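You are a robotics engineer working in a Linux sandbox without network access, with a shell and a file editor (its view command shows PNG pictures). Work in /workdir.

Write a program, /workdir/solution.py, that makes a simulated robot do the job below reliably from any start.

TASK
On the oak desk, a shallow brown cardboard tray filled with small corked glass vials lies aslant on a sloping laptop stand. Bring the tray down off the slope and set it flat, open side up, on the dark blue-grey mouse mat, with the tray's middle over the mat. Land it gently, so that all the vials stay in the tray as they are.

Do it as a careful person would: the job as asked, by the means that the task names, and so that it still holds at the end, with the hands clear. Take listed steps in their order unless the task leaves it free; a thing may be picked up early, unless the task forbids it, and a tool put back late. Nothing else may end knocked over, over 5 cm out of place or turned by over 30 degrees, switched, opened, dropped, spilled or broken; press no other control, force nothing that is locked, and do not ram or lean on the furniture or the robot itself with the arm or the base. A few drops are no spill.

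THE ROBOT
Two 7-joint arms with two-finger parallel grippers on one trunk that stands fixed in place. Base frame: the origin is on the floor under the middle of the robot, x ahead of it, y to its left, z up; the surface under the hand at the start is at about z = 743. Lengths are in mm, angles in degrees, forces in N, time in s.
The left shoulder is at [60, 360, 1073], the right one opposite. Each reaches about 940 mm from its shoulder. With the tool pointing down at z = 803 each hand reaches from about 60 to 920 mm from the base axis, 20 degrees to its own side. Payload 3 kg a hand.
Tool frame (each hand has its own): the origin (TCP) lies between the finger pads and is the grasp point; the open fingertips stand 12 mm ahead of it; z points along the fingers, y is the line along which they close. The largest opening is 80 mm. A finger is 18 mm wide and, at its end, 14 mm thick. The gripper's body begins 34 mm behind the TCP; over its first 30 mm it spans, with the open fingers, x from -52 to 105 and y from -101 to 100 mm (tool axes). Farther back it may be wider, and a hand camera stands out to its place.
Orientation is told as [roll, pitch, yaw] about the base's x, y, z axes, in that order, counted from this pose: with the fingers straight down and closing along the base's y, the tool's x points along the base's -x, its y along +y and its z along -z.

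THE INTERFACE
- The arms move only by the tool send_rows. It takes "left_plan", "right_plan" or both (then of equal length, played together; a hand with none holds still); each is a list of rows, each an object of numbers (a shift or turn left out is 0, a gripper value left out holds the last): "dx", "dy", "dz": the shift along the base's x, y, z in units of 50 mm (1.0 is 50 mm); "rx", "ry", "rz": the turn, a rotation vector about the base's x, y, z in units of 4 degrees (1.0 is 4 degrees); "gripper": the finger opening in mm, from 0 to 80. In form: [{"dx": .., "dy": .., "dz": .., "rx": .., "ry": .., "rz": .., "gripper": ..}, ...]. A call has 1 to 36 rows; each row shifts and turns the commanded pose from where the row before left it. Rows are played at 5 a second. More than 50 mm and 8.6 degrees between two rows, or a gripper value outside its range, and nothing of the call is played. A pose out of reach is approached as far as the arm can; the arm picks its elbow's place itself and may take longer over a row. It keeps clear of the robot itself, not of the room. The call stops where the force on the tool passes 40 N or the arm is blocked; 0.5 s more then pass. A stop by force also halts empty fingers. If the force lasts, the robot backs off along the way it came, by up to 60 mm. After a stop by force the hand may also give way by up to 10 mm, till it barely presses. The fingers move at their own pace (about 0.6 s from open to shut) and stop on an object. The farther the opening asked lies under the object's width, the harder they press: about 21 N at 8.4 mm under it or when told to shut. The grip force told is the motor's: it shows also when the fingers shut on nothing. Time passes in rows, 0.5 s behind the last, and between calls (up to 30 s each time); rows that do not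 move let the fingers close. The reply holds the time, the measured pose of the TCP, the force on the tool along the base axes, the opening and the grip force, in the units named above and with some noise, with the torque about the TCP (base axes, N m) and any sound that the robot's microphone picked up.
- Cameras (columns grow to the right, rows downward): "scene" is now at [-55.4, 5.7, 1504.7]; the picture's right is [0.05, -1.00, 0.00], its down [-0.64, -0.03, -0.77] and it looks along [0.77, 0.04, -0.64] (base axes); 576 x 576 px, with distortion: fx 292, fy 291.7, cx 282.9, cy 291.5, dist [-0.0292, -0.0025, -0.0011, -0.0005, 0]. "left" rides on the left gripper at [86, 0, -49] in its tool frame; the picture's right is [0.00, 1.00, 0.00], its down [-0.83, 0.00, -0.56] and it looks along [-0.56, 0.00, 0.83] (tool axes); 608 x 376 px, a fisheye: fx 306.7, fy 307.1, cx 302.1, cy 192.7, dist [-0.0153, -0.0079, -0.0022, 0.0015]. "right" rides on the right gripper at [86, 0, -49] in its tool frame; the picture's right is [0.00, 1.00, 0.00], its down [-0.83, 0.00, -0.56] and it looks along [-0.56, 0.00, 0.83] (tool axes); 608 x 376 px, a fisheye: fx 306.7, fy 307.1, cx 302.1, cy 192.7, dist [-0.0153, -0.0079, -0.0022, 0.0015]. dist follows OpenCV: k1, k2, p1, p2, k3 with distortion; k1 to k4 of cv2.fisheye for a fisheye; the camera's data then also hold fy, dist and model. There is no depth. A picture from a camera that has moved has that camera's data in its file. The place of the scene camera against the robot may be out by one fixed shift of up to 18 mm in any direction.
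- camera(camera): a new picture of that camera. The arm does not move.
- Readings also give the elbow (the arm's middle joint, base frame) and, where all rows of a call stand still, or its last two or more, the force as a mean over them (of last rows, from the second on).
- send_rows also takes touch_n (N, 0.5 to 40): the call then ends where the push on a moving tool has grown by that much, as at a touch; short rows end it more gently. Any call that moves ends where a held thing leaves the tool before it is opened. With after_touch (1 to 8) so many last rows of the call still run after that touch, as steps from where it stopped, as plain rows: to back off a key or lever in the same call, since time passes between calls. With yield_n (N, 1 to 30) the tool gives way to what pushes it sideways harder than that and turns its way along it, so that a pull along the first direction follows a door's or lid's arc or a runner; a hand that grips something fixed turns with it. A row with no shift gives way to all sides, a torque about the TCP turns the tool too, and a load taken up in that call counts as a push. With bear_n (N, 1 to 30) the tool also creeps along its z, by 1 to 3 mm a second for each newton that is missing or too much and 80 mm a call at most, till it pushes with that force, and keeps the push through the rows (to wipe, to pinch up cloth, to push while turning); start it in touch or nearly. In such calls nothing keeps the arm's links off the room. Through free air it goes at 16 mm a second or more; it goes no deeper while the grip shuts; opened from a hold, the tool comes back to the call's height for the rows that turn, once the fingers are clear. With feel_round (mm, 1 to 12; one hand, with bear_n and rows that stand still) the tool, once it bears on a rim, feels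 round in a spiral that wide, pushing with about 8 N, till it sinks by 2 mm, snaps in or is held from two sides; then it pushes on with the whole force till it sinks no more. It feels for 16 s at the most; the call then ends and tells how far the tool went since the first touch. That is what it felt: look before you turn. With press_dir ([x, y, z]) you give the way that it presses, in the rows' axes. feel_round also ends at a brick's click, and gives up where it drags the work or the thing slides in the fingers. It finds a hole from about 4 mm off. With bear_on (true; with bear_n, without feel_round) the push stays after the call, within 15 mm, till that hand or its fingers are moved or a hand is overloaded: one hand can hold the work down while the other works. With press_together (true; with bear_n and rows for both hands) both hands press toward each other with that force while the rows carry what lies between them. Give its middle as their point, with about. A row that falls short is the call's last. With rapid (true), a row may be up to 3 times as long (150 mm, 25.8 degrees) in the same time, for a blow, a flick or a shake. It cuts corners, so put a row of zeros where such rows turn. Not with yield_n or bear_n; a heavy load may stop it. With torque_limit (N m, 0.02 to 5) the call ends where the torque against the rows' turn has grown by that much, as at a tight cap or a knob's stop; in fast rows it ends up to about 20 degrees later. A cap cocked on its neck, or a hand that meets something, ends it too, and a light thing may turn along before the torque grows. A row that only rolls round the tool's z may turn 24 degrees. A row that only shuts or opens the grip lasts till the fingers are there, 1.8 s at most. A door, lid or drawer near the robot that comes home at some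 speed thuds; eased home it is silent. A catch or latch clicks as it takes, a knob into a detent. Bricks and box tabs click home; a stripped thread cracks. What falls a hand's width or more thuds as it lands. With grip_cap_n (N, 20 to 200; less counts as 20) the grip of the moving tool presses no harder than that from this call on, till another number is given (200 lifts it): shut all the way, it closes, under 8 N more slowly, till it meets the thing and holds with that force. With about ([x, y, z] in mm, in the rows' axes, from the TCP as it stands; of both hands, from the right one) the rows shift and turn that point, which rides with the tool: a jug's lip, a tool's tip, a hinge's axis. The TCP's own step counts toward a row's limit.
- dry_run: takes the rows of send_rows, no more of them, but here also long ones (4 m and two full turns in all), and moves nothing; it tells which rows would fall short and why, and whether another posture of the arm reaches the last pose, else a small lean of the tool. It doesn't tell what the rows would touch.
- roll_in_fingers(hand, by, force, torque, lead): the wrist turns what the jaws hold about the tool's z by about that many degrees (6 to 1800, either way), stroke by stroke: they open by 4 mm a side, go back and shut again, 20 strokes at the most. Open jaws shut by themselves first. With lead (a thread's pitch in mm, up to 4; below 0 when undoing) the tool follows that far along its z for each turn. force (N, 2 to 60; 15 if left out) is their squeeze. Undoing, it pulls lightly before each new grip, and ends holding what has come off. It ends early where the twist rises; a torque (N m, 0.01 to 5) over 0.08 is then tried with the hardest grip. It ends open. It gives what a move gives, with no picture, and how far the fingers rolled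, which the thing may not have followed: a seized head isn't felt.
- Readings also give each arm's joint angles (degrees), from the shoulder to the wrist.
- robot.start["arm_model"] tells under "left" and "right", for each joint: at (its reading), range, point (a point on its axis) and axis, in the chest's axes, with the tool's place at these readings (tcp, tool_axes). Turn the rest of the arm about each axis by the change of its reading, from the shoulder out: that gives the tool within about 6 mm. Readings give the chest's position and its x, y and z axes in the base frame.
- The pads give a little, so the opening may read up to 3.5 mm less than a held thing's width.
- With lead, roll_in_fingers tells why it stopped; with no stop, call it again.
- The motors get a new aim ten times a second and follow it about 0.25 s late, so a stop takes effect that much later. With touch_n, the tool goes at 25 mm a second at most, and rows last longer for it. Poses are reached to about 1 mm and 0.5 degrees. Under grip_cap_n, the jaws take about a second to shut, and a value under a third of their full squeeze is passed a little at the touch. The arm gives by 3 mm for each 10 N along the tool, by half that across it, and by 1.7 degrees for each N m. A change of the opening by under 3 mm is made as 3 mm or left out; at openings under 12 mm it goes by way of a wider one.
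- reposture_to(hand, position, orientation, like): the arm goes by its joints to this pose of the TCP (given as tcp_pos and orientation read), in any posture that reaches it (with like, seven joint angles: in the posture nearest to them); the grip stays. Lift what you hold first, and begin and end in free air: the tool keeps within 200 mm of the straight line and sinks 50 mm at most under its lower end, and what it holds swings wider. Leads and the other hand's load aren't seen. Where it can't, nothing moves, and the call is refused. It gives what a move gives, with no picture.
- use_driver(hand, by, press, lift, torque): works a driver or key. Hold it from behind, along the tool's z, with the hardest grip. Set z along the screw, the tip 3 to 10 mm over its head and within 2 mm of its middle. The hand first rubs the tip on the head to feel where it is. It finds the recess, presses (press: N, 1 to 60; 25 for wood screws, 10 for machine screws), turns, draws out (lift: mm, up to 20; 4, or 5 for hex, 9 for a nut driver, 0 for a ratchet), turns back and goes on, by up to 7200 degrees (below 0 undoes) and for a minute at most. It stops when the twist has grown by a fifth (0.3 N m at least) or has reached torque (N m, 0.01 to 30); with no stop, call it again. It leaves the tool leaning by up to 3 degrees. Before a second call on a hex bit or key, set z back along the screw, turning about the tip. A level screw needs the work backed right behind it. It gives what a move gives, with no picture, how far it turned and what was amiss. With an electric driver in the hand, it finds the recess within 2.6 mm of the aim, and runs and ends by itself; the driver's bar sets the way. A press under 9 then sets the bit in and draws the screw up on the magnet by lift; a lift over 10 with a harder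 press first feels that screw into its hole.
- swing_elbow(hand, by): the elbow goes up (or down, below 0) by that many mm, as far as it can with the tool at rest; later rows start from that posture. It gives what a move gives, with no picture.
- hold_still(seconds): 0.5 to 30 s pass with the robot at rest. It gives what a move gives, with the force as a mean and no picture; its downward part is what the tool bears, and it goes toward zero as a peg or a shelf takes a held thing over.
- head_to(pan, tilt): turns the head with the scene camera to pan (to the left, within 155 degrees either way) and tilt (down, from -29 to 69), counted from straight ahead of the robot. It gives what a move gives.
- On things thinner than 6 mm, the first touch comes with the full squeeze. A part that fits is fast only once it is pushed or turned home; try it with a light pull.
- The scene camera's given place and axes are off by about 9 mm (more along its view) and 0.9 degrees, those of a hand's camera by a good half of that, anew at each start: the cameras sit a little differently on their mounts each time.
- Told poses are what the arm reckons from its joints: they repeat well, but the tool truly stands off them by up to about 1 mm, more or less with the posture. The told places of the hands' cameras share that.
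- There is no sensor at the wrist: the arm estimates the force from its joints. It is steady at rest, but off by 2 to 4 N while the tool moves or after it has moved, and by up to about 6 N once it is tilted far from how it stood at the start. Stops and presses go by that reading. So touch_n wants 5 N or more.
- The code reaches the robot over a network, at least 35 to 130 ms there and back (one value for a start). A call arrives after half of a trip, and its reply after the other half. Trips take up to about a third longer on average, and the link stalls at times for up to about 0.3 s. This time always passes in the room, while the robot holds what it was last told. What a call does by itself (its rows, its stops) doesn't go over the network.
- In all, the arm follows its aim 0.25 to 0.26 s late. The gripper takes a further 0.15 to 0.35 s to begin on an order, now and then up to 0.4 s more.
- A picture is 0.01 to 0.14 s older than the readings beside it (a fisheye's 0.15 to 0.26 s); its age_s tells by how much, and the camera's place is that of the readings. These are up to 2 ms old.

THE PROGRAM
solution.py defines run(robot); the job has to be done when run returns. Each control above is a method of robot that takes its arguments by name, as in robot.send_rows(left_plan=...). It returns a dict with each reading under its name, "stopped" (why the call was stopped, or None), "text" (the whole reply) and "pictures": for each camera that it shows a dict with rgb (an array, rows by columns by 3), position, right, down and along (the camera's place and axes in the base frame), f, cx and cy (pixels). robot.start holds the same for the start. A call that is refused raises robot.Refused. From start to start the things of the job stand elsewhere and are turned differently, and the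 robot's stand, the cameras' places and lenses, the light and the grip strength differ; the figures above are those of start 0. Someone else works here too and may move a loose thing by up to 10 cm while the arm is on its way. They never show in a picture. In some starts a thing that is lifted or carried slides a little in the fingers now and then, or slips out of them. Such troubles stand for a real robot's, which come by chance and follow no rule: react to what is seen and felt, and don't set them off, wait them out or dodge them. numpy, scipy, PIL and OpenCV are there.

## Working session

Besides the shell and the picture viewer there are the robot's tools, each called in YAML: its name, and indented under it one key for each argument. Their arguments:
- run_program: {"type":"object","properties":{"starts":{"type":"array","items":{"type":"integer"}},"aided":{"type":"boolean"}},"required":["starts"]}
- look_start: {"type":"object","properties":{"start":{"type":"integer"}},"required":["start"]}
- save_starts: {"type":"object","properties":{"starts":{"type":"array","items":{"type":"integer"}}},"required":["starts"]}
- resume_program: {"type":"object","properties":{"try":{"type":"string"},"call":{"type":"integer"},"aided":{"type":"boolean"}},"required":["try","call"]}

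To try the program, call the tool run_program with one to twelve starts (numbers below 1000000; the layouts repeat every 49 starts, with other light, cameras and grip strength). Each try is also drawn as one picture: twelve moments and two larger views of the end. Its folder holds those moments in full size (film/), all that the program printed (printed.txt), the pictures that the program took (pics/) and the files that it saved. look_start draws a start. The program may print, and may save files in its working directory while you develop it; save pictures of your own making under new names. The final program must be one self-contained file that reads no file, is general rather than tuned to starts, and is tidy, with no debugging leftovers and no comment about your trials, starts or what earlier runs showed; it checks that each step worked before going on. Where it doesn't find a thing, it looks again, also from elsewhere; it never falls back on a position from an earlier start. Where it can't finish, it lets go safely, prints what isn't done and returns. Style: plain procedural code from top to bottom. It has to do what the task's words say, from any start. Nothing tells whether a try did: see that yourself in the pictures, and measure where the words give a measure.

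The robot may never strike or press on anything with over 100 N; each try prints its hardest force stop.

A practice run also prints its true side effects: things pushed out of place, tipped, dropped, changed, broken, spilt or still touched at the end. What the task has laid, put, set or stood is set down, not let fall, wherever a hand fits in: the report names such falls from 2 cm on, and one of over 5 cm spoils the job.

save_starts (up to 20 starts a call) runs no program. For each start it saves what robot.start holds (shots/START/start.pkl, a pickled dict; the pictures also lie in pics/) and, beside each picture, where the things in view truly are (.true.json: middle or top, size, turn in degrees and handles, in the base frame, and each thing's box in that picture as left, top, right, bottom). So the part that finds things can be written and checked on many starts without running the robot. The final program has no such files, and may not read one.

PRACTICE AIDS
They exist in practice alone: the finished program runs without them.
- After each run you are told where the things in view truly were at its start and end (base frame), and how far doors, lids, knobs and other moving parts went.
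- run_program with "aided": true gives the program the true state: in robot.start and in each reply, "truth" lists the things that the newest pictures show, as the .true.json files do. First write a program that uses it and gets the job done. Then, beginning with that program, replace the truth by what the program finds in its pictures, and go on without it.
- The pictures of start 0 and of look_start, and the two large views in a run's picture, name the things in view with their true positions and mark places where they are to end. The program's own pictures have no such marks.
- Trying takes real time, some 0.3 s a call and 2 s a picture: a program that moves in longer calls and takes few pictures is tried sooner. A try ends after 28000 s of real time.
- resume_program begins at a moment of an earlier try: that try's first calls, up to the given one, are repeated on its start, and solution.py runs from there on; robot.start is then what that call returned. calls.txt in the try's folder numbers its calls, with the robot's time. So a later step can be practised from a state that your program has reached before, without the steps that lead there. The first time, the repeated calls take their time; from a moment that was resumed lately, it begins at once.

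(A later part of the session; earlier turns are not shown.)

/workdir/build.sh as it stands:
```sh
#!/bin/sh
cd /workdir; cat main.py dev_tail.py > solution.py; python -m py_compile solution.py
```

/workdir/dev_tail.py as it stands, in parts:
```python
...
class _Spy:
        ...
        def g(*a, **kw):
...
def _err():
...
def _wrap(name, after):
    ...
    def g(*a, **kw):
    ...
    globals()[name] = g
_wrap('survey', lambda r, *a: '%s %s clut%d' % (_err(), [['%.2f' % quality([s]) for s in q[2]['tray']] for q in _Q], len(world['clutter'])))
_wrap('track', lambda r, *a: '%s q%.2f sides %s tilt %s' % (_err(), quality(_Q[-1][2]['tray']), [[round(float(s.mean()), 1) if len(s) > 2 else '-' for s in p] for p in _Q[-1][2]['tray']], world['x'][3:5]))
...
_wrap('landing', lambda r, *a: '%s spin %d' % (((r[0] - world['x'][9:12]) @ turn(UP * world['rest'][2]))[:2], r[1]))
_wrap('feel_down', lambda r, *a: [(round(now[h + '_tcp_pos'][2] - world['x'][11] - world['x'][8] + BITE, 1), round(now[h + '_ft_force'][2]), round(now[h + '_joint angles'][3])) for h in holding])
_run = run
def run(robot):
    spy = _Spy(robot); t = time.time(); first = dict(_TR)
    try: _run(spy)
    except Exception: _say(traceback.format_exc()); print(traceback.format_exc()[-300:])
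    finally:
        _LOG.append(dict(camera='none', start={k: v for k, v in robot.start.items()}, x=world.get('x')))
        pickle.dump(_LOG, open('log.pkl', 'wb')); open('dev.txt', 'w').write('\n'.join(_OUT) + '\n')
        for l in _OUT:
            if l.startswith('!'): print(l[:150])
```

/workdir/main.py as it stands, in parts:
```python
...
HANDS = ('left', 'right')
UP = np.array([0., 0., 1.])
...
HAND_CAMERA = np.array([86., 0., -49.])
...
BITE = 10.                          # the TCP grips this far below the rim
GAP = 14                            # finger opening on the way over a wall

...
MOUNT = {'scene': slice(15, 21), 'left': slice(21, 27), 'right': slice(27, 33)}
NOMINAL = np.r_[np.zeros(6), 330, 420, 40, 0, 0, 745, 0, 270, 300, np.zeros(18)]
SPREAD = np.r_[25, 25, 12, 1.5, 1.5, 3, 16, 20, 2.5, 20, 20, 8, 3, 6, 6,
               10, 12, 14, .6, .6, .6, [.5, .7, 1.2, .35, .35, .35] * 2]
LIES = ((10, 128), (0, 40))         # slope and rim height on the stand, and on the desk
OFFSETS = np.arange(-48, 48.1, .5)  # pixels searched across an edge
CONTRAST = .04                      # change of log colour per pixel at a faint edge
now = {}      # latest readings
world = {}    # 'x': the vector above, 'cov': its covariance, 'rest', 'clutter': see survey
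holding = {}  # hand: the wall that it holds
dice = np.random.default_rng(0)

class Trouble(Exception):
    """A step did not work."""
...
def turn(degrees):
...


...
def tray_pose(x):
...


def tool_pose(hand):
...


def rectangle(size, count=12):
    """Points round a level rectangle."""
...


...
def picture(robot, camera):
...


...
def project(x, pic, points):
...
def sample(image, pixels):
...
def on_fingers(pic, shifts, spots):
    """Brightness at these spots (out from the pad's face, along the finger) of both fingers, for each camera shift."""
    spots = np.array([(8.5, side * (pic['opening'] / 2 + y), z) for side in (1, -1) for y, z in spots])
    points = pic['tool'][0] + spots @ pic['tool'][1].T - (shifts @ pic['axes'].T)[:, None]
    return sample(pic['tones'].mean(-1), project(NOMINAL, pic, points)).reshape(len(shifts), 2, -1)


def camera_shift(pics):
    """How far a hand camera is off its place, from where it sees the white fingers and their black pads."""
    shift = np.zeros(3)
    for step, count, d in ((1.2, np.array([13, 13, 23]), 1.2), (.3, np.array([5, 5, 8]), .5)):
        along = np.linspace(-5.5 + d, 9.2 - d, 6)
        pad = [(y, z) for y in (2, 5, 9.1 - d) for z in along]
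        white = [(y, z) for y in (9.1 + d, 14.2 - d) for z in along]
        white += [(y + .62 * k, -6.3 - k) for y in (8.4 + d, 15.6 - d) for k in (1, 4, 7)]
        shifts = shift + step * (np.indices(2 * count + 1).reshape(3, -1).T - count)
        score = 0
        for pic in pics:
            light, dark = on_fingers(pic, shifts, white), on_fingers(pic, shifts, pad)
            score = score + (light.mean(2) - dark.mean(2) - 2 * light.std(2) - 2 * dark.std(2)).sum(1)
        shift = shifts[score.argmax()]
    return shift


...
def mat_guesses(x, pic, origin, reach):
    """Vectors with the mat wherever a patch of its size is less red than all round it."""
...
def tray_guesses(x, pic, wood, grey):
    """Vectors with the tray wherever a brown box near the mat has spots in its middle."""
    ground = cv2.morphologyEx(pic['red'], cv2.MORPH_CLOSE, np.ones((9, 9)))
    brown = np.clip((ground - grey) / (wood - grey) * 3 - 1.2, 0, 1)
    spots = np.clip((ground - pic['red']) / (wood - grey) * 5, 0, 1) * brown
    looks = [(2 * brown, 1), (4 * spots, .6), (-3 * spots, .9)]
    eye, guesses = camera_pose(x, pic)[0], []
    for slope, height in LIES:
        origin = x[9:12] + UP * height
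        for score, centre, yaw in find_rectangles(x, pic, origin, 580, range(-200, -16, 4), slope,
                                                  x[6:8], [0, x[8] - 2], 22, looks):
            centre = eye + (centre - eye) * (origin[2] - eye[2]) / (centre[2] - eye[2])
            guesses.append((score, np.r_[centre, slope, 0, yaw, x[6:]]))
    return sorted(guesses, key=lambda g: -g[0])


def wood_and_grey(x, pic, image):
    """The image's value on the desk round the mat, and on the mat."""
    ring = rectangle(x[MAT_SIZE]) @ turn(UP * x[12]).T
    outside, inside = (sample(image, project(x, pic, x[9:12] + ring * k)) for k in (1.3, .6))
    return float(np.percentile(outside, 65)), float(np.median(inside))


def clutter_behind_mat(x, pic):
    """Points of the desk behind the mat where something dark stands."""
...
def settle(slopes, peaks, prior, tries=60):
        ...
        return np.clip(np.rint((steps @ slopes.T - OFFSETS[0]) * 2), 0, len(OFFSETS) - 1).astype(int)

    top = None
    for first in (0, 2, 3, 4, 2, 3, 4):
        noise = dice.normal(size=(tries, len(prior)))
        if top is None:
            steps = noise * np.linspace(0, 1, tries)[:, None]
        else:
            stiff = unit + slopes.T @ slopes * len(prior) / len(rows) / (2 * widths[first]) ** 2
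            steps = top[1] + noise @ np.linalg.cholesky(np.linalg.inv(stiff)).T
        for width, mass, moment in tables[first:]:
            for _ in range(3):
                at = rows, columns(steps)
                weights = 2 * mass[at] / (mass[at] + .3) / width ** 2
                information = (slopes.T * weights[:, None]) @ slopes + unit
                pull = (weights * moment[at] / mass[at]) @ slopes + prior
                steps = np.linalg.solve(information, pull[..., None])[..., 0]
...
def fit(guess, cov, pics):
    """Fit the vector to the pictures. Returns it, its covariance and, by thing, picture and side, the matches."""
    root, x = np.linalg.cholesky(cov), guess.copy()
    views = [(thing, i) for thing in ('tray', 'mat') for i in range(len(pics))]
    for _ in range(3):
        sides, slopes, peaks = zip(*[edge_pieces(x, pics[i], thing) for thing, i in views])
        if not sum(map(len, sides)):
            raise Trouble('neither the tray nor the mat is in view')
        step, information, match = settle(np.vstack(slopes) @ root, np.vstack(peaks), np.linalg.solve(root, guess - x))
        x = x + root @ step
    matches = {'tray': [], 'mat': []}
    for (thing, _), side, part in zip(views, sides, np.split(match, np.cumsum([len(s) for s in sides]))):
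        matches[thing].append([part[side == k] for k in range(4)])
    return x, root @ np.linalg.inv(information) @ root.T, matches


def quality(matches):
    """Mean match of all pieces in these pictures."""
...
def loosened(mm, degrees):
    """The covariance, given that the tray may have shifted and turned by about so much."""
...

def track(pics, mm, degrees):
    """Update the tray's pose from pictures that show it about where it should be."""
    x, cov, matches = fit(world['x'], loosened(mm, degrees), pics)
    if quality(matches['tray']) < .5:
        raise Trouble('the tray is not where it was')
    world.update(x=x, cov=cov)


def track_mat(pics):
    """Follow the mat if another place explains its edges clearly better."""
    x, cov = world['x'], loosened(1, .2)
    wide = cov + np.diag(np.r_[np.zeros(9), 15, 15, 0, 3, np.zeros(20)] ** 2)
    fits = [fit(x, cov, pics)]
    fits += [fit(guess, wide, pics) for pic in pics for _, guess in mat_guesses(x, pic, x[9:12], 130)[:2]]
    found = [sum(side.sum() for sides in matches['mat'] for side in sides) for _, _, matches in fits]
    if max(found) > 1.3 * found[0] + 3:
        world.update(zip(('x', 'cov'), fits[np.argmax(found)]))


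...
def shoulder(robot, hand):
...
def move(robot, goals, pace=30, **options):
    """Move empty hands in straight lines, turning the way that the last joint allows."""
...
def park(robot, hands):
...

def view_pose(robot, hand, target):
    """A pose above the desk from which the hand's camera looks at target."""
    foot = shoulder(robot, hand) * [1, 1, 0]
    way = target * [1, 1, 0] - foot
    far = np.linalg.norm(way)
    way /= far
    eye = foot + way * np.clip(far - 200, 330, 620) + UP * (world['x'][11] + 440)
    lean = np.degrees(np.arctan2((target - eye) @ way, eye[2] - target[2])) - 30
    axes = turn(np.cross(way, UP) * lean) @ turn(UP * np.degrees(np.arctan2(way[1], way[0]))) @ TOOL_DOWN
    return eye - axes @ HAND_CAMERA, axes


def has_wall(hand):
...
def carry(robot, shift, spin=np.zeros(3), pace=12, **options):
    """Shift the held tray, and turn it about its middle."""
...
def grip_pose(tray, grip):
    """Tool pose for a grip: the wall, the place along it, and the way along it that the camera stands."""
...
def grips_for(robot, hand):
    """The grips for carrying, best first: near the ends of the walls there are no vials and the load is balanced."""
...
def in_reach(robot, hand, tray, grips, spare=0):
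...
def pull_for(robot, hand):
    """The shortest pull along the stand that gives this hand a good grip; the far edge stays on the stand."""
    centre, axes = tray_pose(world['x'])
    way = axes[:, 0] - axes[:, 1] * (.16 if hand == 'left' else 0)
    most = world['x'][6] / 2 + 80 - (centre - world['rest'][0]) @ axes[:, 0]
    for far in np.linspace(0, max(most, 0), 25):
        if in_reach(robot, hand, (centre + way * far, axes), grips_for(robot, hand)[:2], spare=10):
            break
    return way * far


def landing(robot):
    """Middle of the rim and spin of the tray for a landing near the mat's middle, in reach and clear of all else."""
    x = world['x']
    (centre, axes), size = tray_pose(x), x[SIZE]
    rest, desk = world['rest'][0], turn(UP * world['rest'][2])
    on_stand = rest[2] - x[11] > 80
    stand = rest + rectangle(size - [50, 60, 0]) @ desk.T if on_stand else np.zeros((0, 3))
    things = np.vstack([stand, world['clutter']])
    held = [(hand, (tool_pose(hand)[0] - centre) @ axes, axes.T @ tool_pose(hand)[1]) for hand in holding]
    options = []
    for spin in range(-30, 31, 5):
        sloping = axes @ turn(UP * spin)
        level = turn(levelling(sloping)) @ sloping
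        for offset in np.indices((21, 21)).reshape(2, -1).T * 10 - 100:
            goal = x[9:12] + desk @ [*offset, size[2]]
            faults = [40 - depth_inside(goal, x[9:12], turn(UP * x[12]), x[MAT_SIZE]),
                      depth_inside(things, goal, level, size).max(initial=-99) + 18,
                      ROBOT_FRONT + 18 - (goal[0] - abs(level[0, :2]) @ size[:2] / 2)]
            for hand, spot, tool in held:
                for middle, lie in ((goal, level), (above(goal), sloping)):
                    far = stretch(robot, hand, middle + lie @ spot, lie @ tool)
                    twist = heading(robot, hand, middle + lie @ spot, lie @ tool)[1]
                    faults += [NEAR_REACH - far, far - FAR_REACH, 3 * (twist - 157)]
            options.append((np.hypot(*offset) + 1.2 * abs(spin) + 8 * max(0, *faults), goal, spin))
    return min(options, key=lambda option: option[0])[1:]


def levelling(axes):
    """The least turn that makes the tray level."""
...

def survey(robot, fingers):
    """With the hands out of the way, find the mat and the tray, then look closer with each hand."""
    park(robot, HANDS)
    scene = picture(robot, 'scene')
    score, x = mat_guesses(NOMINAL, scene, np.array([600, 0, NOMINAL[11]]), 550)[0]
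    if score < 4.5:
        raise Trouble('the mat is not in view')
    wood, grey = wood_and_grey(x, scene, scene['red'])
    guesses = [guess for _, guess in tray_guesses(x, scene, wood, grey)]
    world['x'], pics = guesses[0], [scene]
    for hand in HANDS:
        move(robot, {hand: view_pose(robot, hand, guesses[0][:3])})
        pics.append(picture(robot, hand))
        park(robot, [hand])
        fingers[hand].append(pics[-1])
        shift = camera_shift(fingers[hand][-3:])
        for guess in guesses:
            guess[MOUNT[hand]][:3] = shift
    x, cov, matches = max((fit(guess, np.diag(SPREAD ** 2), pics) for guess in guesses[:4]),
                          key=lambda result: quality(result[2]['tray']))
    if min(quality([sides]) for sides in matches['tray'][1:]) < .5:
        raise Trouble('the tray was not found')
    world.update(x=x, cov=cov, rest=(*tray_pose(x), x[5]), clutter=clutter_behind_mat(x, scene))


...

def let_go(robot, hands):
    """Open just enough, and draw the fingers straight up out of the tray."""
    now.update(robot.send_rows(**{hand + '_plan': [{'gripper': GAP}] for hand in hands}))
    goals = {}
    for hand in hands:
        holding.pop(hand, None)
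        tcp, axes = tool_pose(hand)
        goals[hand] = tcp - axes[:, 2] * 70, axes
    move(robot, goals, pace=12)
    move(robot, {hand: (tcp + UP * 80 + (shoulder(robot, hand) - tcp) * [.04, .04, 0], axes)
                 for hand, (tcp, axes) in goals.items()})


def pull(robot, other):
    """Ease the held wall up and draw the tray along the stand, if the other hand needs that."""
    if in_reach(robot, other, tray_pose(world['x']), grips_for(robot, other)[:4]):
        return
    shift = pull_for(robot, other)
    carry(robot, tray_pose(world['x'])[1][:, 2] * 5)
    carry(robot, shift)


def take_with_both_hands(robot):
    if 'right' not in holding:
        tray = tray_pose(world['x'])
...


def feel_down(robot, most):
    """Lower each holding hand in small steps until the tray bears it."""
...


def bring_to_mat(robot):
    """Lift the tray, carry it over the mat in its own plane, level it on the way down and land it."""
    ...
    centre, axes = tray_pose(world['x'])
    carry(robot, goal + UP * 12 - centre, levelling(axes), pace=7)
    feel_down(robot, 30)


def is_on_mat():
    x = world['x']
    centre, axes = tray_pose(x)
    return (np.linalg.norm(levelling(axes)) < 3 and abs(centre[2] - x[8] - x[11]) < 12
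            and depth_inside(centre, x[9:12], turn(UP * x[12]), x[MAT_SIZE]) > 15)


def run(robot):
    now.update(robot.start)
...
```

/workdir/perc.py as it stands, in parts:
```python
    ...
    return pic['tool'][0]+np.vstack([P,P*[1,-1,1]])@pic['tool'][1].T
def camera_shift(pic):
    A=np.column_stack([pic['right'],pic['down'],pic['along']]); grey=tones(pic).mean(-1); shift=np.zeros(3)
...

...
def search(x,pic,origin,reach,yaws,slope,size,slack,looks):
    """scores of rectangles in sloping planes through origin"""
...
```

```bash
cd /workdir && python - <<'E'
s=open('main.py').read()
s=s.replace("spots = np.array([(8.5, side","spots = np.array([(9, side")
s=s.replace("np.linspace(-5.5 + d, 9.2 - d, 6)","np.linspace(-6.5 + d, 8.2 - d, 6)").replace("-6.3 - k)","-7.3 - k)")
s=s.replace("""world = {}    # 'x': the vector above, 'cov': its covariance, 'rest', 'clutter': see survey
holding = {}  # hand: the wall that it holds
""","""world = {}    # 'x': the vector above, 'cov': its covariance; more in look
holding = {}  # hand: its grip on the tray
missed = []   # grips that did not work
""")
s=s.replace("""OFFSETS = np""","""GLANCES = ((0, 0, 200), (15, -6, 120), (-15, -6, 280))  # head's pan and tilt, hand cameras' stand-off
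OFFSETS = np""")
s=s.replace("def view_pose(robot, hand, target):","def view_pose(robot, hand, target, back):").replace("np.clip(far - 200, 330, 620) + UP * (world['x'][11] + 440)","np.clip(far - back, 330, 620) + UP * (NOMINAL[11] + 440)")
s=s.replace("(centre - world['rest'][0]) @ axes[:, 0]","(centre - world['start'][:3]) @ axes[:, 0]")
a=s.index("    rest, desk = world['rest'][0]"); b=s.index("    held = [(hand")
s=s[:a]+"""    desk, clutter = turn(UP * world['start'][5]), world['clutter']
    stand = world['start'][:3] + rectangle(size - [50, 60, 0]) @ desk.T
    things = np.vstack([stand, clutter])
"""+s[b:]
s=s.replace("""            for hand, spot, tool in held:
""","""            for hand, spot, tool in held:
                camera = goal + level @ (spot + tool @ HAND_CAMERA)
                faults.append(45 - np.linalg.norm((clutter - camera)[:, :2], axis=1).min(initial=99))
""")
a=s.index("def survey("); b=s.index("def let_go")
s=s[:a]+'''def look(robot, back):
    """Find the mat and the tray in the scene picture, then look closer with each hand. Tells whether it worked.

    The first look also notes where the tray started, and so its stand, and what else is on the desk.
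    """
    scene = picture(robot, 'scene')
    if 'start' in world:
        x, colours = np.r_[NOMINAL[:9], world['x'][9:15], NOMINAL[15:]], world['colours']
    else:
        score, x = mat_guesses(NOMINAL, scene, np.array([600, 0, NOMINAL[11]]), 550)[0]
        if score < 4.5:
            return False
        colours = wood_and_grey(x, scene)
    guesses, pics = tray_guesses(x, scene, *colours)[:4], [scene]
    if 'start' in world:
        guesses.append(world['x'].copy())
    for hand in HANDS:
        move(robot, {hand: view_pose(robot, hand, guesses[0][:3], back)})
        pics.append(picture(robot, hand))
        park(robot, [hand])
        shift = camera_shift(pics[-1])
        for guess in guesses:
            guess[MOUNT[hand]] = np.r_[shift, 0, 0, 0]
    x, cov, matches = max((fit(guess, np.diag(SPREAD ** 2), pics) for guess in guesses),
                          key=lambda result: quality(result[2]['tray']))
    if min(quality([sides]) for sides in matches['tray'][1:]) < .5:
        return False
    world.update(x=x, cov=cov)
    if 'start' not in world:
        world.update(start=x.copy(), colours=colours, clutter=clutter_behind_mat(x, scene))
    return True


def survey(robot):
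    park(robot, HANDS)
    pan, tilt = robot.start['head pan, tilt']
    for left, down, back in GLANCES:
        now.update(robot.head_to(pan=pan + left, tilt=tilt + down))
        if look(robot, back):
            return
    raise Trouble('the tray and the mat were not both found')


def take(robot, hand, grips, doubt):
    """Pinch a wall with the first of these grips that is in reach, steering by the hand's camera on the way down."""
    grips = sorted(grips, key=lambda g: sum(g[0] == m[0] and abs(g[1] - m[1]) < 15 for m in missed))
    for height, opening, mm, degrees in ((140, 80, 4 * doubt, .8 * doubt), (45, GAP, 1.5, .3)):
        grips = in_reach(robot, hand, tray_pose(world['x']), grips)
        if not grips:
            raise Trouble('the tray is out of reach of the %s hand' % hand)
        tcp, axes = grip_pose(tray_pose(world['x']), grips[0])
        inward = (shoulder(robot, hand) - tcp) * [1, 1, 0] * (.035 if height > 100 else 0)
        move(robot, {hand: (tcp - axes[:, 2] * height + inward, axes)}, opening=opening)
        if not track([picture(robot, hand)], mm, degrees):
            raise Trouble('the tray is not where it was')
    missed.append(grips[0])
    move(robot, {hand: grip_pose(tray_pose(world['x']), grips[0])}, pace=6, touch_n=8)
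    now.update(robot.send_rows(**{hand + '_plan': [{'gripper': 0}]}))
    if not has_wall(hand):
        raise Trouble('the %s hand did not get the wall' % hand)
    holding[hand] = missed.pop()


'''+s[b:]
a=s.index("def take_with_both_hands"); b=s.index("def feel_down")
s=s[:a]+'''def take_with_both_hands(robot, doubt):
    if 'right' not in holding:
        grips = grips_for(robot, 'right')
        if not holding and not in_reach(robot, 'right', tray_pose(world['x']), grips, spare=4):
            take(robot, 'left', [('side', grips[0][1] - far, -1) for far in range(185, 260, 10)], 1)
        if holding:
            pull(robot, 'right')
        take(robot, 'right', grips, doubt if holding else 1)
    if 'left' in holding and holding['left'][0] == 'side':
        let_go(robot, ['left'])
    if 'left' not in holding:
        pull(robot, 'left')
        take(robot, 'left', grips_for(robot, 'left'), doubt)


'''+s[b:]
s=s.replace("""    if in_reach(robot, other, tray_pose(world['x']), grips_for(robot, other)[:4]):
        return
    shift = pull_for(robot, other)
    carry(robot, tray_pose(world['x'])[1][:, 2] * 5)
    carry(robot, shift)
""","""    tray, shift = tray_pose(world['x']), pull_for(robot, other)
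    if np.linalg.norm(shift) > 5 and not in_reach(robot, other, tray, grips_for(robot, other)[:4], spare=4):
        carry(robot, tray[1][:, 2] * 5)
        carry(robot, shift)
""")
a=s.index("def track(pics"); b=s.index("def track_mat")
s=s[:a]+'''def track(pics, mm, degrees):
    """Update the tray's pose from pictures that show it about where it should be; tells whether they do."""
    x, cov, matches = fit(world['x'], loosened(mm, degrees), pics)
    found = quality(matches['tray']) > .48
    if found:
        world.update(x=x, cov=cov)
    return found


'''+s[b:]
s=s.replace("""        if not sum(map(len, sides)):
            raise Trouble('neither the tray nor the mat is in view')
""","").replace("len(prior) / len(rows) /","len(prior) / (len(rows) + 1) /")
s=s.replace('''def wood_and_grey(x, pic, image):
    """The image's value on the desk round the mat, and on the mat."""''','''def wood_and_grey(x, pic):
    """The redness of the desk round the mat, and of the mat."""''').replace("(sample(image, project(x, pic, x[9:12] + ring * k))","(sample(pic['red'], project(x, pic, x[9:12] + ring * k))")
s=s.replace("    return sorted(guesses, key=lambda g: -g[0])","    return [guess for _, guess in sorted(guesses, key=lambda g: -g[0])]")
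s=s.replace("def camera_shift(pics):","def camera_shift(pic):").replace("""        score = 0
        for pic in pics:
            light, dark = on_fingers(pic, shifts, white), on_fingers(pic, shifts, pad)
            score = score + (light.mean(2) - dark.mean(2) - 2 * light.std(2) - 2 * dark.std(2)).sum(1)
        shift = shifts[score.argmax()]
""","""        light, dark = on_fingers(pic, shifts, white), on_fingers(pic, shifts, pad)
        shift = shifts[(light.mean(2) - dark.mean(2) - 2 * light.std(2) - 2 * dark.std(2)).sum(1).argmax()]
""")
s=s.replace("""    now.update(robot.send_rows(**{hand + '_plan': [{'gripper': GAP}] for hand in hands}))
""","""    now.update(robot.send_rows(**{hand + '_plan': [{'gripper': max(GAP, min(now[hand + '_opening'], 80))}]
                                  for hand in hands}))
""")
s=s.replace("""    carry(robot, goal + UP * 12 - centre, levelling(axes), pace=7)
    feel_down(robot, 30)
""","""    carry(robot, goal + UP * 12 - centre, levelling(axes), pace=7)
    feel_down(robot, 30)
    world['x'][2] = world['x'][11] + world['x'][8]
    let_go(robot, HANDS)
    pics = [picture(robot, hand) for hand in HANDS]
    park(robot, HANDS)
    if not track(pics, 4, 1.5):
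        raise Trouble('the tray is not where it was set down')
    track_mat([picture(robot, 'scene'), pics[1]])
""")
a=s.index("def run(robot)")
s=s[:a]+'''def back_off(robot):
    """Lift every hand clear that is down at the tray without holding it."""
    idle = [hand for hand in HANDS if not (hand in holding and has_wall(hand))]
    low = [hand for hand in idle if hand in holding or tool_pose(hand)[0][2] < world['x'][2] + 100]
    if low:
        let_go(robot, low)


def put_down(robot):
    """Set the tray back on its stand, or on the desk if it is already below the stand's top, and let go."""
    centre = tray_pose(world['x'])[0]
    if centre[2] > world['start'][2] - 30:
        carry(robot, world['start'][:3] + UP * 10 - centre)
    feel_down(robot, 130)
    let_go(robot, list(holding))


def run(robot):
    now.update(robot.start)
    failures = 0
    for attempt in range(ATTEMPTS + 1):
        try:
            if 'x' in world:
                back_off(robot)
            if holding and (failures > 2 or attempt >= ATTEMPTS - 1):
                put_down(robot)
            if attempt >= ATTEMPTS - 1:
                break
            if not holding:
                failures = 0
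                survey(robot)
            if holding or not is_on_mat():
                take_with_both_hands(robot, doubt=2 + 2 * failures)
                bring_to_mat(robot)
            if is_on_mat():
                print('The tray lies flat on the mouse mat.')
                return
        except (Trouble, robot.Refused) as trouble:
            print('Trouble:', trouble)
            failures += 1
    print('Not done: the tray is not flat on the mouse mat.')
'''
s=s.replace("GAP = 14  ","ATTEMPTS = 8\nGAP = 14  ")
open('main.py','w').write(s)
d=open('dev_tail.py').read()
d=d.replace("_wrap('survey', lambda r, *a: '%s %s clut%d' % (_err(), [['%.2f' % quality([s]) for s in q[2]['tray']] for q in _Q], len(world['clutter'])))","_wrap('look', lambda r, *a: '%s %s %s' % (r, _err() if r else '', ' '.join('/'.join('%d' % (100 * quality([s])) for s in q[2]['tray']) for q in _Q)))")
d=d.replace("world['rest'][2]","world['start'][5]").replace("(round(now[h + '_tcp_pos'][2] - world['x'][11] - world['x'][8] + BITE, 1)","(round(float(now[h + '_tcp_pos'][2] - world['x'][11] - world['x'][8] + BITE), 1)")
d=d.replace("""        for l in _OUT:
            if l.startswith('!'): print(l[:150])
""","")
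open('dev_tail.py','w').write(d)
E
./build.sh; cat > summ.py <<'E'
import sys,glob,re,numpy as np
for r in sorted(glob.glob('runs/%s_*'%sys.argv[1])):
    L=open(r+'/dev.txt').read().splitlines(); o=[]; prev=''
    for l in L:
        w=l.split()
        if not w: continue
        if w[0]=='look': o.append('look'+w[2][0]+' '+max(re.findall(r'\d+/\d+/\d+',l) or ['0'],key=lambda s:sum(map(int,s.split('/')))))
        if w[0]=='take': o.append('%s%s:%s %s q%s'%(w[2][0],re.search(r"'(\w)",l)[1],w[4][:-1],(re.search(r'e\[.*?\]',prev) or [''])[0][1:],re.search(r'q0(\.\d+)',prev)[1]))
        if w[0]=='pull_for' and float(w[2]): o.append('pull%d'%float(w[2]))
        if w[0]=='landing': o.append('land'+re.sub(r'[ .]+',' ',' '.join(w[2:])))
        if w[0]=='feel_down': o.append('feel'+''.join(w[2:]))
        if w[0]=='!': o.append(l[:90])
        prev=l
    q=[float(v) for v in re.findall(r' q(0\.\d+)',' '.join(L))]
    n=int(r.split('start')[1]); print(n,'L%d'%(n%49),' | '.join(o),'minq',min(q or [0]))
E
```

```text
(no output)
```

run_program:
  starts: [157,174,183,195,190,188,152,153]
  aided: true

```text
start 157: the program ran to its end; ended at 98 s after 47 calls; force stops 0; side effects: none; picture: runs/012_start157/film.png
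truly, at the start (base frame, mm): cardboard tray middle [728.0, 169.0, 852.0], turned -94.0 degrees; mouse mat middle [753.0, -184.0, 744.0], turned 4.0 degrees; corked vial middle [651.0, 215.0, 844.0], turned -93.0 degrees; corked vial middle [648.0, 170.0, 844.0], turned -93.0 degrees; corked vial middle [655.0, 259.0, 844.0], turned -93.0 degrees; corked vial middle [707.0, 193.0, 854.0], turned -94.0 degrees; corked vial middle [645.0, 126.0, 844.0], turned -93.0 degrees; corked vial middle [711.0, 237.0, 854.0], turned -94.0 degrees; corked vial middle [704.0, 148.0, 854.0], turned -94.0 degrees; corked vial middle [658.0, 303.0, 844.0], turned -93.0 degrees; corked vial middle [714.0, 281.0, 854.0], turned -94.0 degrees; corked vial middle [701.0, 104.0, 854.0], turned -94.0 degrees; corked vial middle [642.0, 81.0, 844.0], turned -93.0 degrees; corked vial middle [761.0, 206.0, 864.0], turned -94.0 degrees; corked vial middle [758.0, 162.0, 864.0], turned -94.0 degrees; corked vial middle [765.0, 251.0, 864.0], turned -94.0 degrees
truly, at the end (base frame, mm): cardboard tray middle [752.0, -183.0, 764.0], turned -94.0 degrees; mouse mat middle [753.0, -184.0, 744.0], turned 3.0 degrees
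The tray lies flat on the mouse mat.

start 174: the program ran to its end; ended at 99 s after 51 calls; force stops 0; side effects: none; picture: runs/012_start174/film.png
truly, at the start (base frame, mm): cardboard tray middle [737.0, 229.0, 853.0], turned -133.0 degrees; mouse mat middle [477.0, -2.0, 743.0], turned -129.0 degrees; desk lamp shade middle [751.0, -359.0, 1056.0], turned to -0.0 degrees (shut -10.0, open 45.0); corked vial middle [623.0, 259.0, 828.0], turned -129.0 degrees; corked vial middle [617.0, 208.0, 846.0], turned -136.0 degrees; corked vial middle [659.0, 300.0, 828.0], turned -137.0 degrees; desk lamp upper arm middle [698.0, -445.0, 1112.0], turned to -0.0 degrees (shut -30.0, open 40.0); corked vial middle [642.0, 158.0, 856.0], turned -133.0 degrees; corked vial middle [689.0, 248.0, 851.0], turned -141.0 degrees; corked vial middle [674.0, 192.0, 856.0], turned -133.0 degrees; corked vial middle [690.0, 334.0, 827.0], turned -137.0 degrees; wide monitor power button middle [817.0, -258.0, 858.0], slid to -0.0 (shut 0.0, open 3.0); corked vial middle [677.0, 107.0, 854.0], turned -108.0 degrees; corked vial middle [708.0, 204.0, 846.0], turned -159.0 degrees; desk lamp lower arm middle [700.0, -443.0, 927.0], turned to -0.0 degrees (shut -30.0, open 20.0); corked vial middle [739.0, 99.0, 863.0], turned -138.0 degrees
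truly, at the end (base frame, mm): cardboard tray middle [482.0, -4.0, 765.0], turned -133.0 degrees; desk lamp upper arm middle [698.0, -445.0, 1112.0], turned to -0.0 degrees (shut -30.0, open 40.0)
truly, parts that move: desk lamp shade turns from -10 (shut) to 45 (open) degrees: -0 at the start, -0 to -0 on the way, -0 at the end; desk lamp upper arm turns from -30 (shut) to 40 (open) degrees: -0 at the start, -0 to -0 on the way, -0 at the end; wide monitor power button slides from 0 (shut) to 3 (open) mm: -0 at the start, -0 to -0 on the way, -0 at the end; desk lamp lower arm turns from -30 (shut) to 20 (open) degrees: -0 at the start, -0 to -0 on the way, -0 at the end
The tray lies flat on the mouse mat.

start 183: the program ran to its end; ended at 99 s after 49 calls; force stops 0; side effects: none; picture: runs/012_start183/film.png
truly, at the start (base frame, mm): cardboard tray middle [955.0, -239.0, 848.0], turned -173.0 degrees; mouse mat middle [587.0, -338.0, 740.0], turned 38.0 degrees; desk lamp upper arm middle [492.0, -729.0, 1108.0], turned to -0.0 degrees (shut -30.0, open 40.0); desk lamp shade middle [587.0, -698.0, 1053.0], turned to -0.0 degrees (shut -10.0, open 45.0); desk lamp lower arm middle [494.0, -729.0, 923.0], turned to -0.0 degrees (shut -30.0, open 20.0); desk lamp switch middle [517.0, -669.0, 776.0], turned to -0.0 degrees (shut 0.0, open 50.0); wide monitor power button middle [703.0, -663.0, 854.0], slid to -0.0 (shut 0.0, open 3.0)
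truly, at the end (base frame, mm): cardboard tray middle [588.0, -339.0, 761.0], turned -173.0 degrees; mouse mat middle [587.0, -338.0, 740.0], turned 38.0 degrees; desk lamp upper arm middle [492.0, -729.0, 1108.0], turned to -0.0 degrees (shut -30.0, open 40.0); desk lamp shade middle [587.0, -698.0, 1053.0], turned to -0.0 degrees (shut -10.0, open 45.0)
truly, parts that move: desk lamp upper arm turns from -30 (shut) to 40 (open) degrees: -0 at the start, -0 to -0 on the way, -0 at the end; desk lamp shade turns from -10 (shut) to 45 (open) degrees: -0 at the start, -0 to -0 on the way, -0 at the end; desk lamp lower arm turns from -30 (shut) to 20 (open) degrees: -0 at the start, -0 to -0 on the way, -0 at the end; desk lamp switch turns from 0 (shut) to 50 (open) degrees: -0 at the start, -0 to -0 on the way, -0 at the end; wide monitor power button slides from 0 (shut) to 3 (open) mm: -0 at the start, -0 to -0 on the way, -0 at the end
The tray lies flat on the mouse mat.

start 195: the program ran to its end; ended at 96 s after 45 calls; force stops 0; side effects: none; picture: runs/012_start195/film.png
truly, at the start (base frame, mm): cardboard tray middle [819.0, 160.0, 858.0], turned -142.0 degrees; mouse mat middle [545.0, -138.0, 749.0], turned -124.0 degrees; corked vial middle [671.0, 207.0, 829.0], turned -142.0 degrees; desk lamp shade middle [743.0, -423.0, 1061.0], turned to -0.0 degrees (shut -10.0, open 45.0); corked vial middle [707.0, 231.0, 829.0], turned -136.0 degrees; corked vial middle [691.0, 130.0, 842.0], turned -114.0 degrees; desk lamp upper arm middle [678.0, -500.0, 1117.0], turned to -0.0 degrees (shut -30.0, open 40.0); corked vial middle [729.0, 167.0, 841.0], turned -120.0 degrees; desk lamp lower arm middle [680.0, -498.0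, 932.0], turned to -0.0 degrees (shut -30.0, open 20.0); corked vial middle [749.0, 250.0, 831.0], turned -143.0 degrees; corked vial middle [730.0, 100.0, 850.0], turned -112.0 degrees; corked vial middle [765.0, 190.0, 841.0], turned -124.0 degrees; corked vial middle [769.0, 283.0, 829.0], turned -151.0 degrees; corked vial middle [771.0, 137.0, 850.0], turned -128.0 degrees; desk lamp switch middle [669.0, -435.0, 785.0], turned to -0.0 degrees (shut 0.0, open 50.0); corked vial middle [798.0, 212.0, 842.0], turned -137.0 degrees
truly, at the end (base frame, mm): cardboard tray middle [546.0, -138.0, 771.0], turned -142.0 degrees; mouse mat middle [545.0, -137.0, 749.0], turned -124.0 degrees; desk lamp upper arm middle [678.0, -500.0, 1117.0], turned to -0.0 degrees (shut -30.0, open 40.0)
truly, parts that move: desk lamp shade turns from -10 (shut) to 45 (open) degrees: -0 at the start, -0 to -0 on the way, -0 at the end; desk lamp upper arm turns from -30 (shut) to 40 (open) degrees: -0 at the start, -0 to -0 on the way, -0 at the end; desk lamp lower arm turns from -30 (shut) to 20 (open) degrees: -0 at the start, -0 to -0 on the way, -0 at the end; desk lamp switch turns from 0 (shut) to 50 (open) degrees: -0 at the start, -0 to -0 on the way, -0 at the end
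The tray lies flat on the mouse mat.

start 190: the program ran to its end; ended at 108 s after 55 calls; force stops 0; side effects: none; picture: runs/012_start190/film.png
truly, at the start (base frame, mm): cardboard tray middle [714.0, 278.0, 861.0], turned -129.0 degrees; mouse mat middle [412.0, -15.0, 753.0], turned 74.0 degrees; corked vial middle [640.0, 350.0, 838.0], turned -154.0 degrees; corked vial middle [613.0, 311.0, 839.0], turned -150.0 degrees; corked vial middle [684.0, 273.0, 865.0], turned -129.0 degrees; corked vial middle [712.0, 308.0, 865.0], turned -129.0 degrees; corked vial middle [600.0, 250.0, 856.0], turned -131.0 degrees; corked vial middle [661.0, 379.0, 837.0], turned -138.0 degrees; corked vial middle [655.0, 239.0, 865.0], turned -130.0 degrees; corked vial middle [739.0, 344.0, 864.0], turned -130.0 degrees; corked vial middle [731.0, 257.0, 873.0], turned -129.0 degrees; corked vial middle [627.0, 204.0, 865.0], turned -129.0 degrees; corked vial middle [694.0, 420.0, 837.0], turned -151.0 degrees; corked vial middle [703.0, 223.0, 873.0], turned -129.0 degrees; corked vial middle [758.0, 293.0, 873.0], turned -131.0 degrees; desk lamp shade middle [767.0, -308.0, 1065.0], turned to -0.0 degrees (shut -10.0, open 45.0)
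truly, at the end (base frame, mm): cardboard tray middle [428.0, -18.0, 774.0], turned -138.0 degrees; mouse mat middle [412.0, -15.0, 753.0], turned 74.0 degrees; desk lamp upper arm middle [720.0, -397.0, 1121.0], turned to -0.0 degrees (shut -30.0, open 40.0)
truly, parts that move: desk lamp shade turns from -10 (shut) to 45 (open) degrees: -0 at the start, -0 to -0 on the way, -0 at the end; desk lamp upper arm turns from -30 (shut) to 40 (open) degrees: -0 at the start, -0 to -0 on the way, -0 at the end
Trouble: a move was stopped: stopped in row 6 (left hand): the force on the tool changed by as much as was asked; the commanded pose now lies on the row's line, as far along as the tool got
Trouble: the tray is not where it was
The tray lies flat on the mouse mat.

start 188: the program ran to its end; ended at 113 s after 56 calls; force stops 0; side effects: none; picture: runs/012_start188/film.png
truly, at the start (base frame, mm): cardboard tray middle [906.0, 405.0, 849.0], turned -135.0 degrees; mouse mat middle [684.0, 135.0, 740.0], turned -78.0 degrees; desk lamp upper arm middle [848.0, -266.0, 1108.0], turned to -0.0 degrees (shut -30.0, open 40.0); desk lamp lower arm middle [849.0, -265.0, 923.0], turned to -0.0 degrees (shut -30.0, open 20.0); desk lamp shade middle [903.0, -183.0, 1052.0], turned to -0.0 degrees (shut -10.0, open 45.0); corked vial middle [765.0, 410.0, 825.0], turned -139.0 degrees; corked vial middle [807.0, 337.0, 852.0], turned -135.0 degrees
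truly, at the end (base frame, mm): cardboard tray middle [684.0, 135.0, 762.0], turned -133.0 degrees; mouse mat middle [684.0, 135.0, 740.0], turned -78.0 degrees
truly, parts that move: desk lamp upper arm turns from -30 (shut) to 40 (open) degrees: -0 at the start, -0 to -0 on the way, -0 at the end; desk lamp lower arm turns from -30 (shut) to 20 (open) degrees: -0 at the start, -0 to -0 on the way, -0 at the end; desk lamp shade turns from -10 (shut) to 45 (open) degrees: -0 at the start, -0 to -0 on the way, -0 at the end
The tray lies flat on the mouse mat.

start 152: the program ran to its end; ended at 118 s after 57 calls; force stops 0; side effects: none; picture: runs/012_start152/film.png
truly, at the start (base frame, mm): cardboard tray middle [874.0, 408.0, 864.0], turned -134.0 degrees; mouse mat middle [645.0, 55.0, 755.0], turned -37.0 degrees; desk lamp shade middle [876.0, -180.0, 1068.0], turned to -0.0 degrees (shut -10.0, open 45.0); desk lamp upper arm middle [821.0, -264.0, 1124.0], turned to -0.0 degrees (shut -30.0, open 40.0); desk lamp lower arm middle [823.0, -262.0, 939.0], turned to -0.0 degrees (shut -30.0, open 20.0); corked vial middle [752.0, 402.0, 857.0], turned -135.0 degrees; desk lamp switch middle [804.0, -201.0, 792.0], turned to -0.0 degrees (shut 0.0, open 50.0); wide monitor power button middle [944.0, -80.0, 870.0], slid to -0.0 (shut 0.0, open 3.0); corked vial middle [783.0, 348.0, 868.0], turned -134.0 degrees; corked vial middle [782.0, 432.0, 857.0], turned -133.0 degrees; corked vial middle [813.0, 378.0, 868.0], turned -134.0 degrees; corked vial middle [813.0, 461.0, 857.0], turned -135.0 degrees; corked vial middle [833.0, 323.0, 877.0], turned -134.0 degrees; corked vial middle [850.0, 280.0, 885.0], turned -129.0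 degrees; desk lamp middle [844.0, -241.0, 779.0], turned -134.0 degrees; corked vial middle [841.0, 410.0, 867.0], turned -134.0 degrees
truly, at the end (base frame, mm): cardboard tray middle [647.0, 56.0, 777.0], turned -133.0 degrees; mouse mat middle [645.0, 55.0, 755.0], turned -37.0 degrees
truly, parts that move: desk lamp shade turns from -10 (shut) to 45 (open) degrees: -0 at the start, -0 to -0 on the way, -0 at the end; desk lamp upper arm turns from -30 (shut) to 40 (open) degrees: -0 at the start, -0 to -0 on the way, -0 at the end; desk lamp lower arm turns from -30 (shut) to 20 (open) degrees: -0 at the start, -0 to -0 on the way, -0 at the end; desk lamp switch turns from 0 (shut) to 50 (open) degrees: -0 at the start, -0 to -0 on the way, -0 at the end; wide monitor power button slides from 0 (shut) to 3 (open) mm: -0 at the start, -0 to -0 on the way, -0 at the end
The tray lies flat on the mouse mat.

start 153: the program ran to its end; ended at 99 s after 48 calls; force stops 0; side effects: none; picture: runs/012_start153/film.png
truly, at the start (base frame, mm): cardboard tray middle [976.0, -262.0, 863.0], turned -174.0 degrees; mouse mat middle [540.0, -297.0, 754.0], turned -91.0 degrees; desk lamp shade middle [599.0, -713.0, 1067.0], turned to -0.0 degrees (shut -10.0, open 45.0); desk lamp lower arm middle [506.0, -743.0, 938.0], turned to -0.0 degrees (shut -30.0, open 20.0); desk lamp switch middle [530.0, -684.0, 790.0], turned to -0.0 degrees (shut 0.0, open 50.0)
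truly, at the end (base frame, mm): cardboard tray middle [534.0, -297.0, 776.0], turned -170.0 degrees; desk lamp upper arm middle [503.0, -743.0, 1123.0], turned to -0.0 degrees (shut -30.0, open 40.0); desk lamp shade middle [599.0, -713.0, 1067.0], turned to -0.0 degrees (shut -10.0, open 45.0)
truly, parts that move: desk lamp shade turns from -10 (shut) to 45 (open) degrees: -0 at the start, -0 to -0 on the way, -0 at the end; desk lamp lower arm turns from -30 (shut) to 20 (open) degrees: -0 at the start, -0 to -0 on the way, -0 at the end; desk lamp switch turns from 0 (shut) to 50 (open) degrees: -0 at the start, -0 to -0 on the way, -0 at the end; desk lamp upper arm turns from -30 (shut) to 40 (open) degrees: -0 at the start, -0 to -0 on the way, -0 at the end
The tray lies flat on the mouse mat.
```

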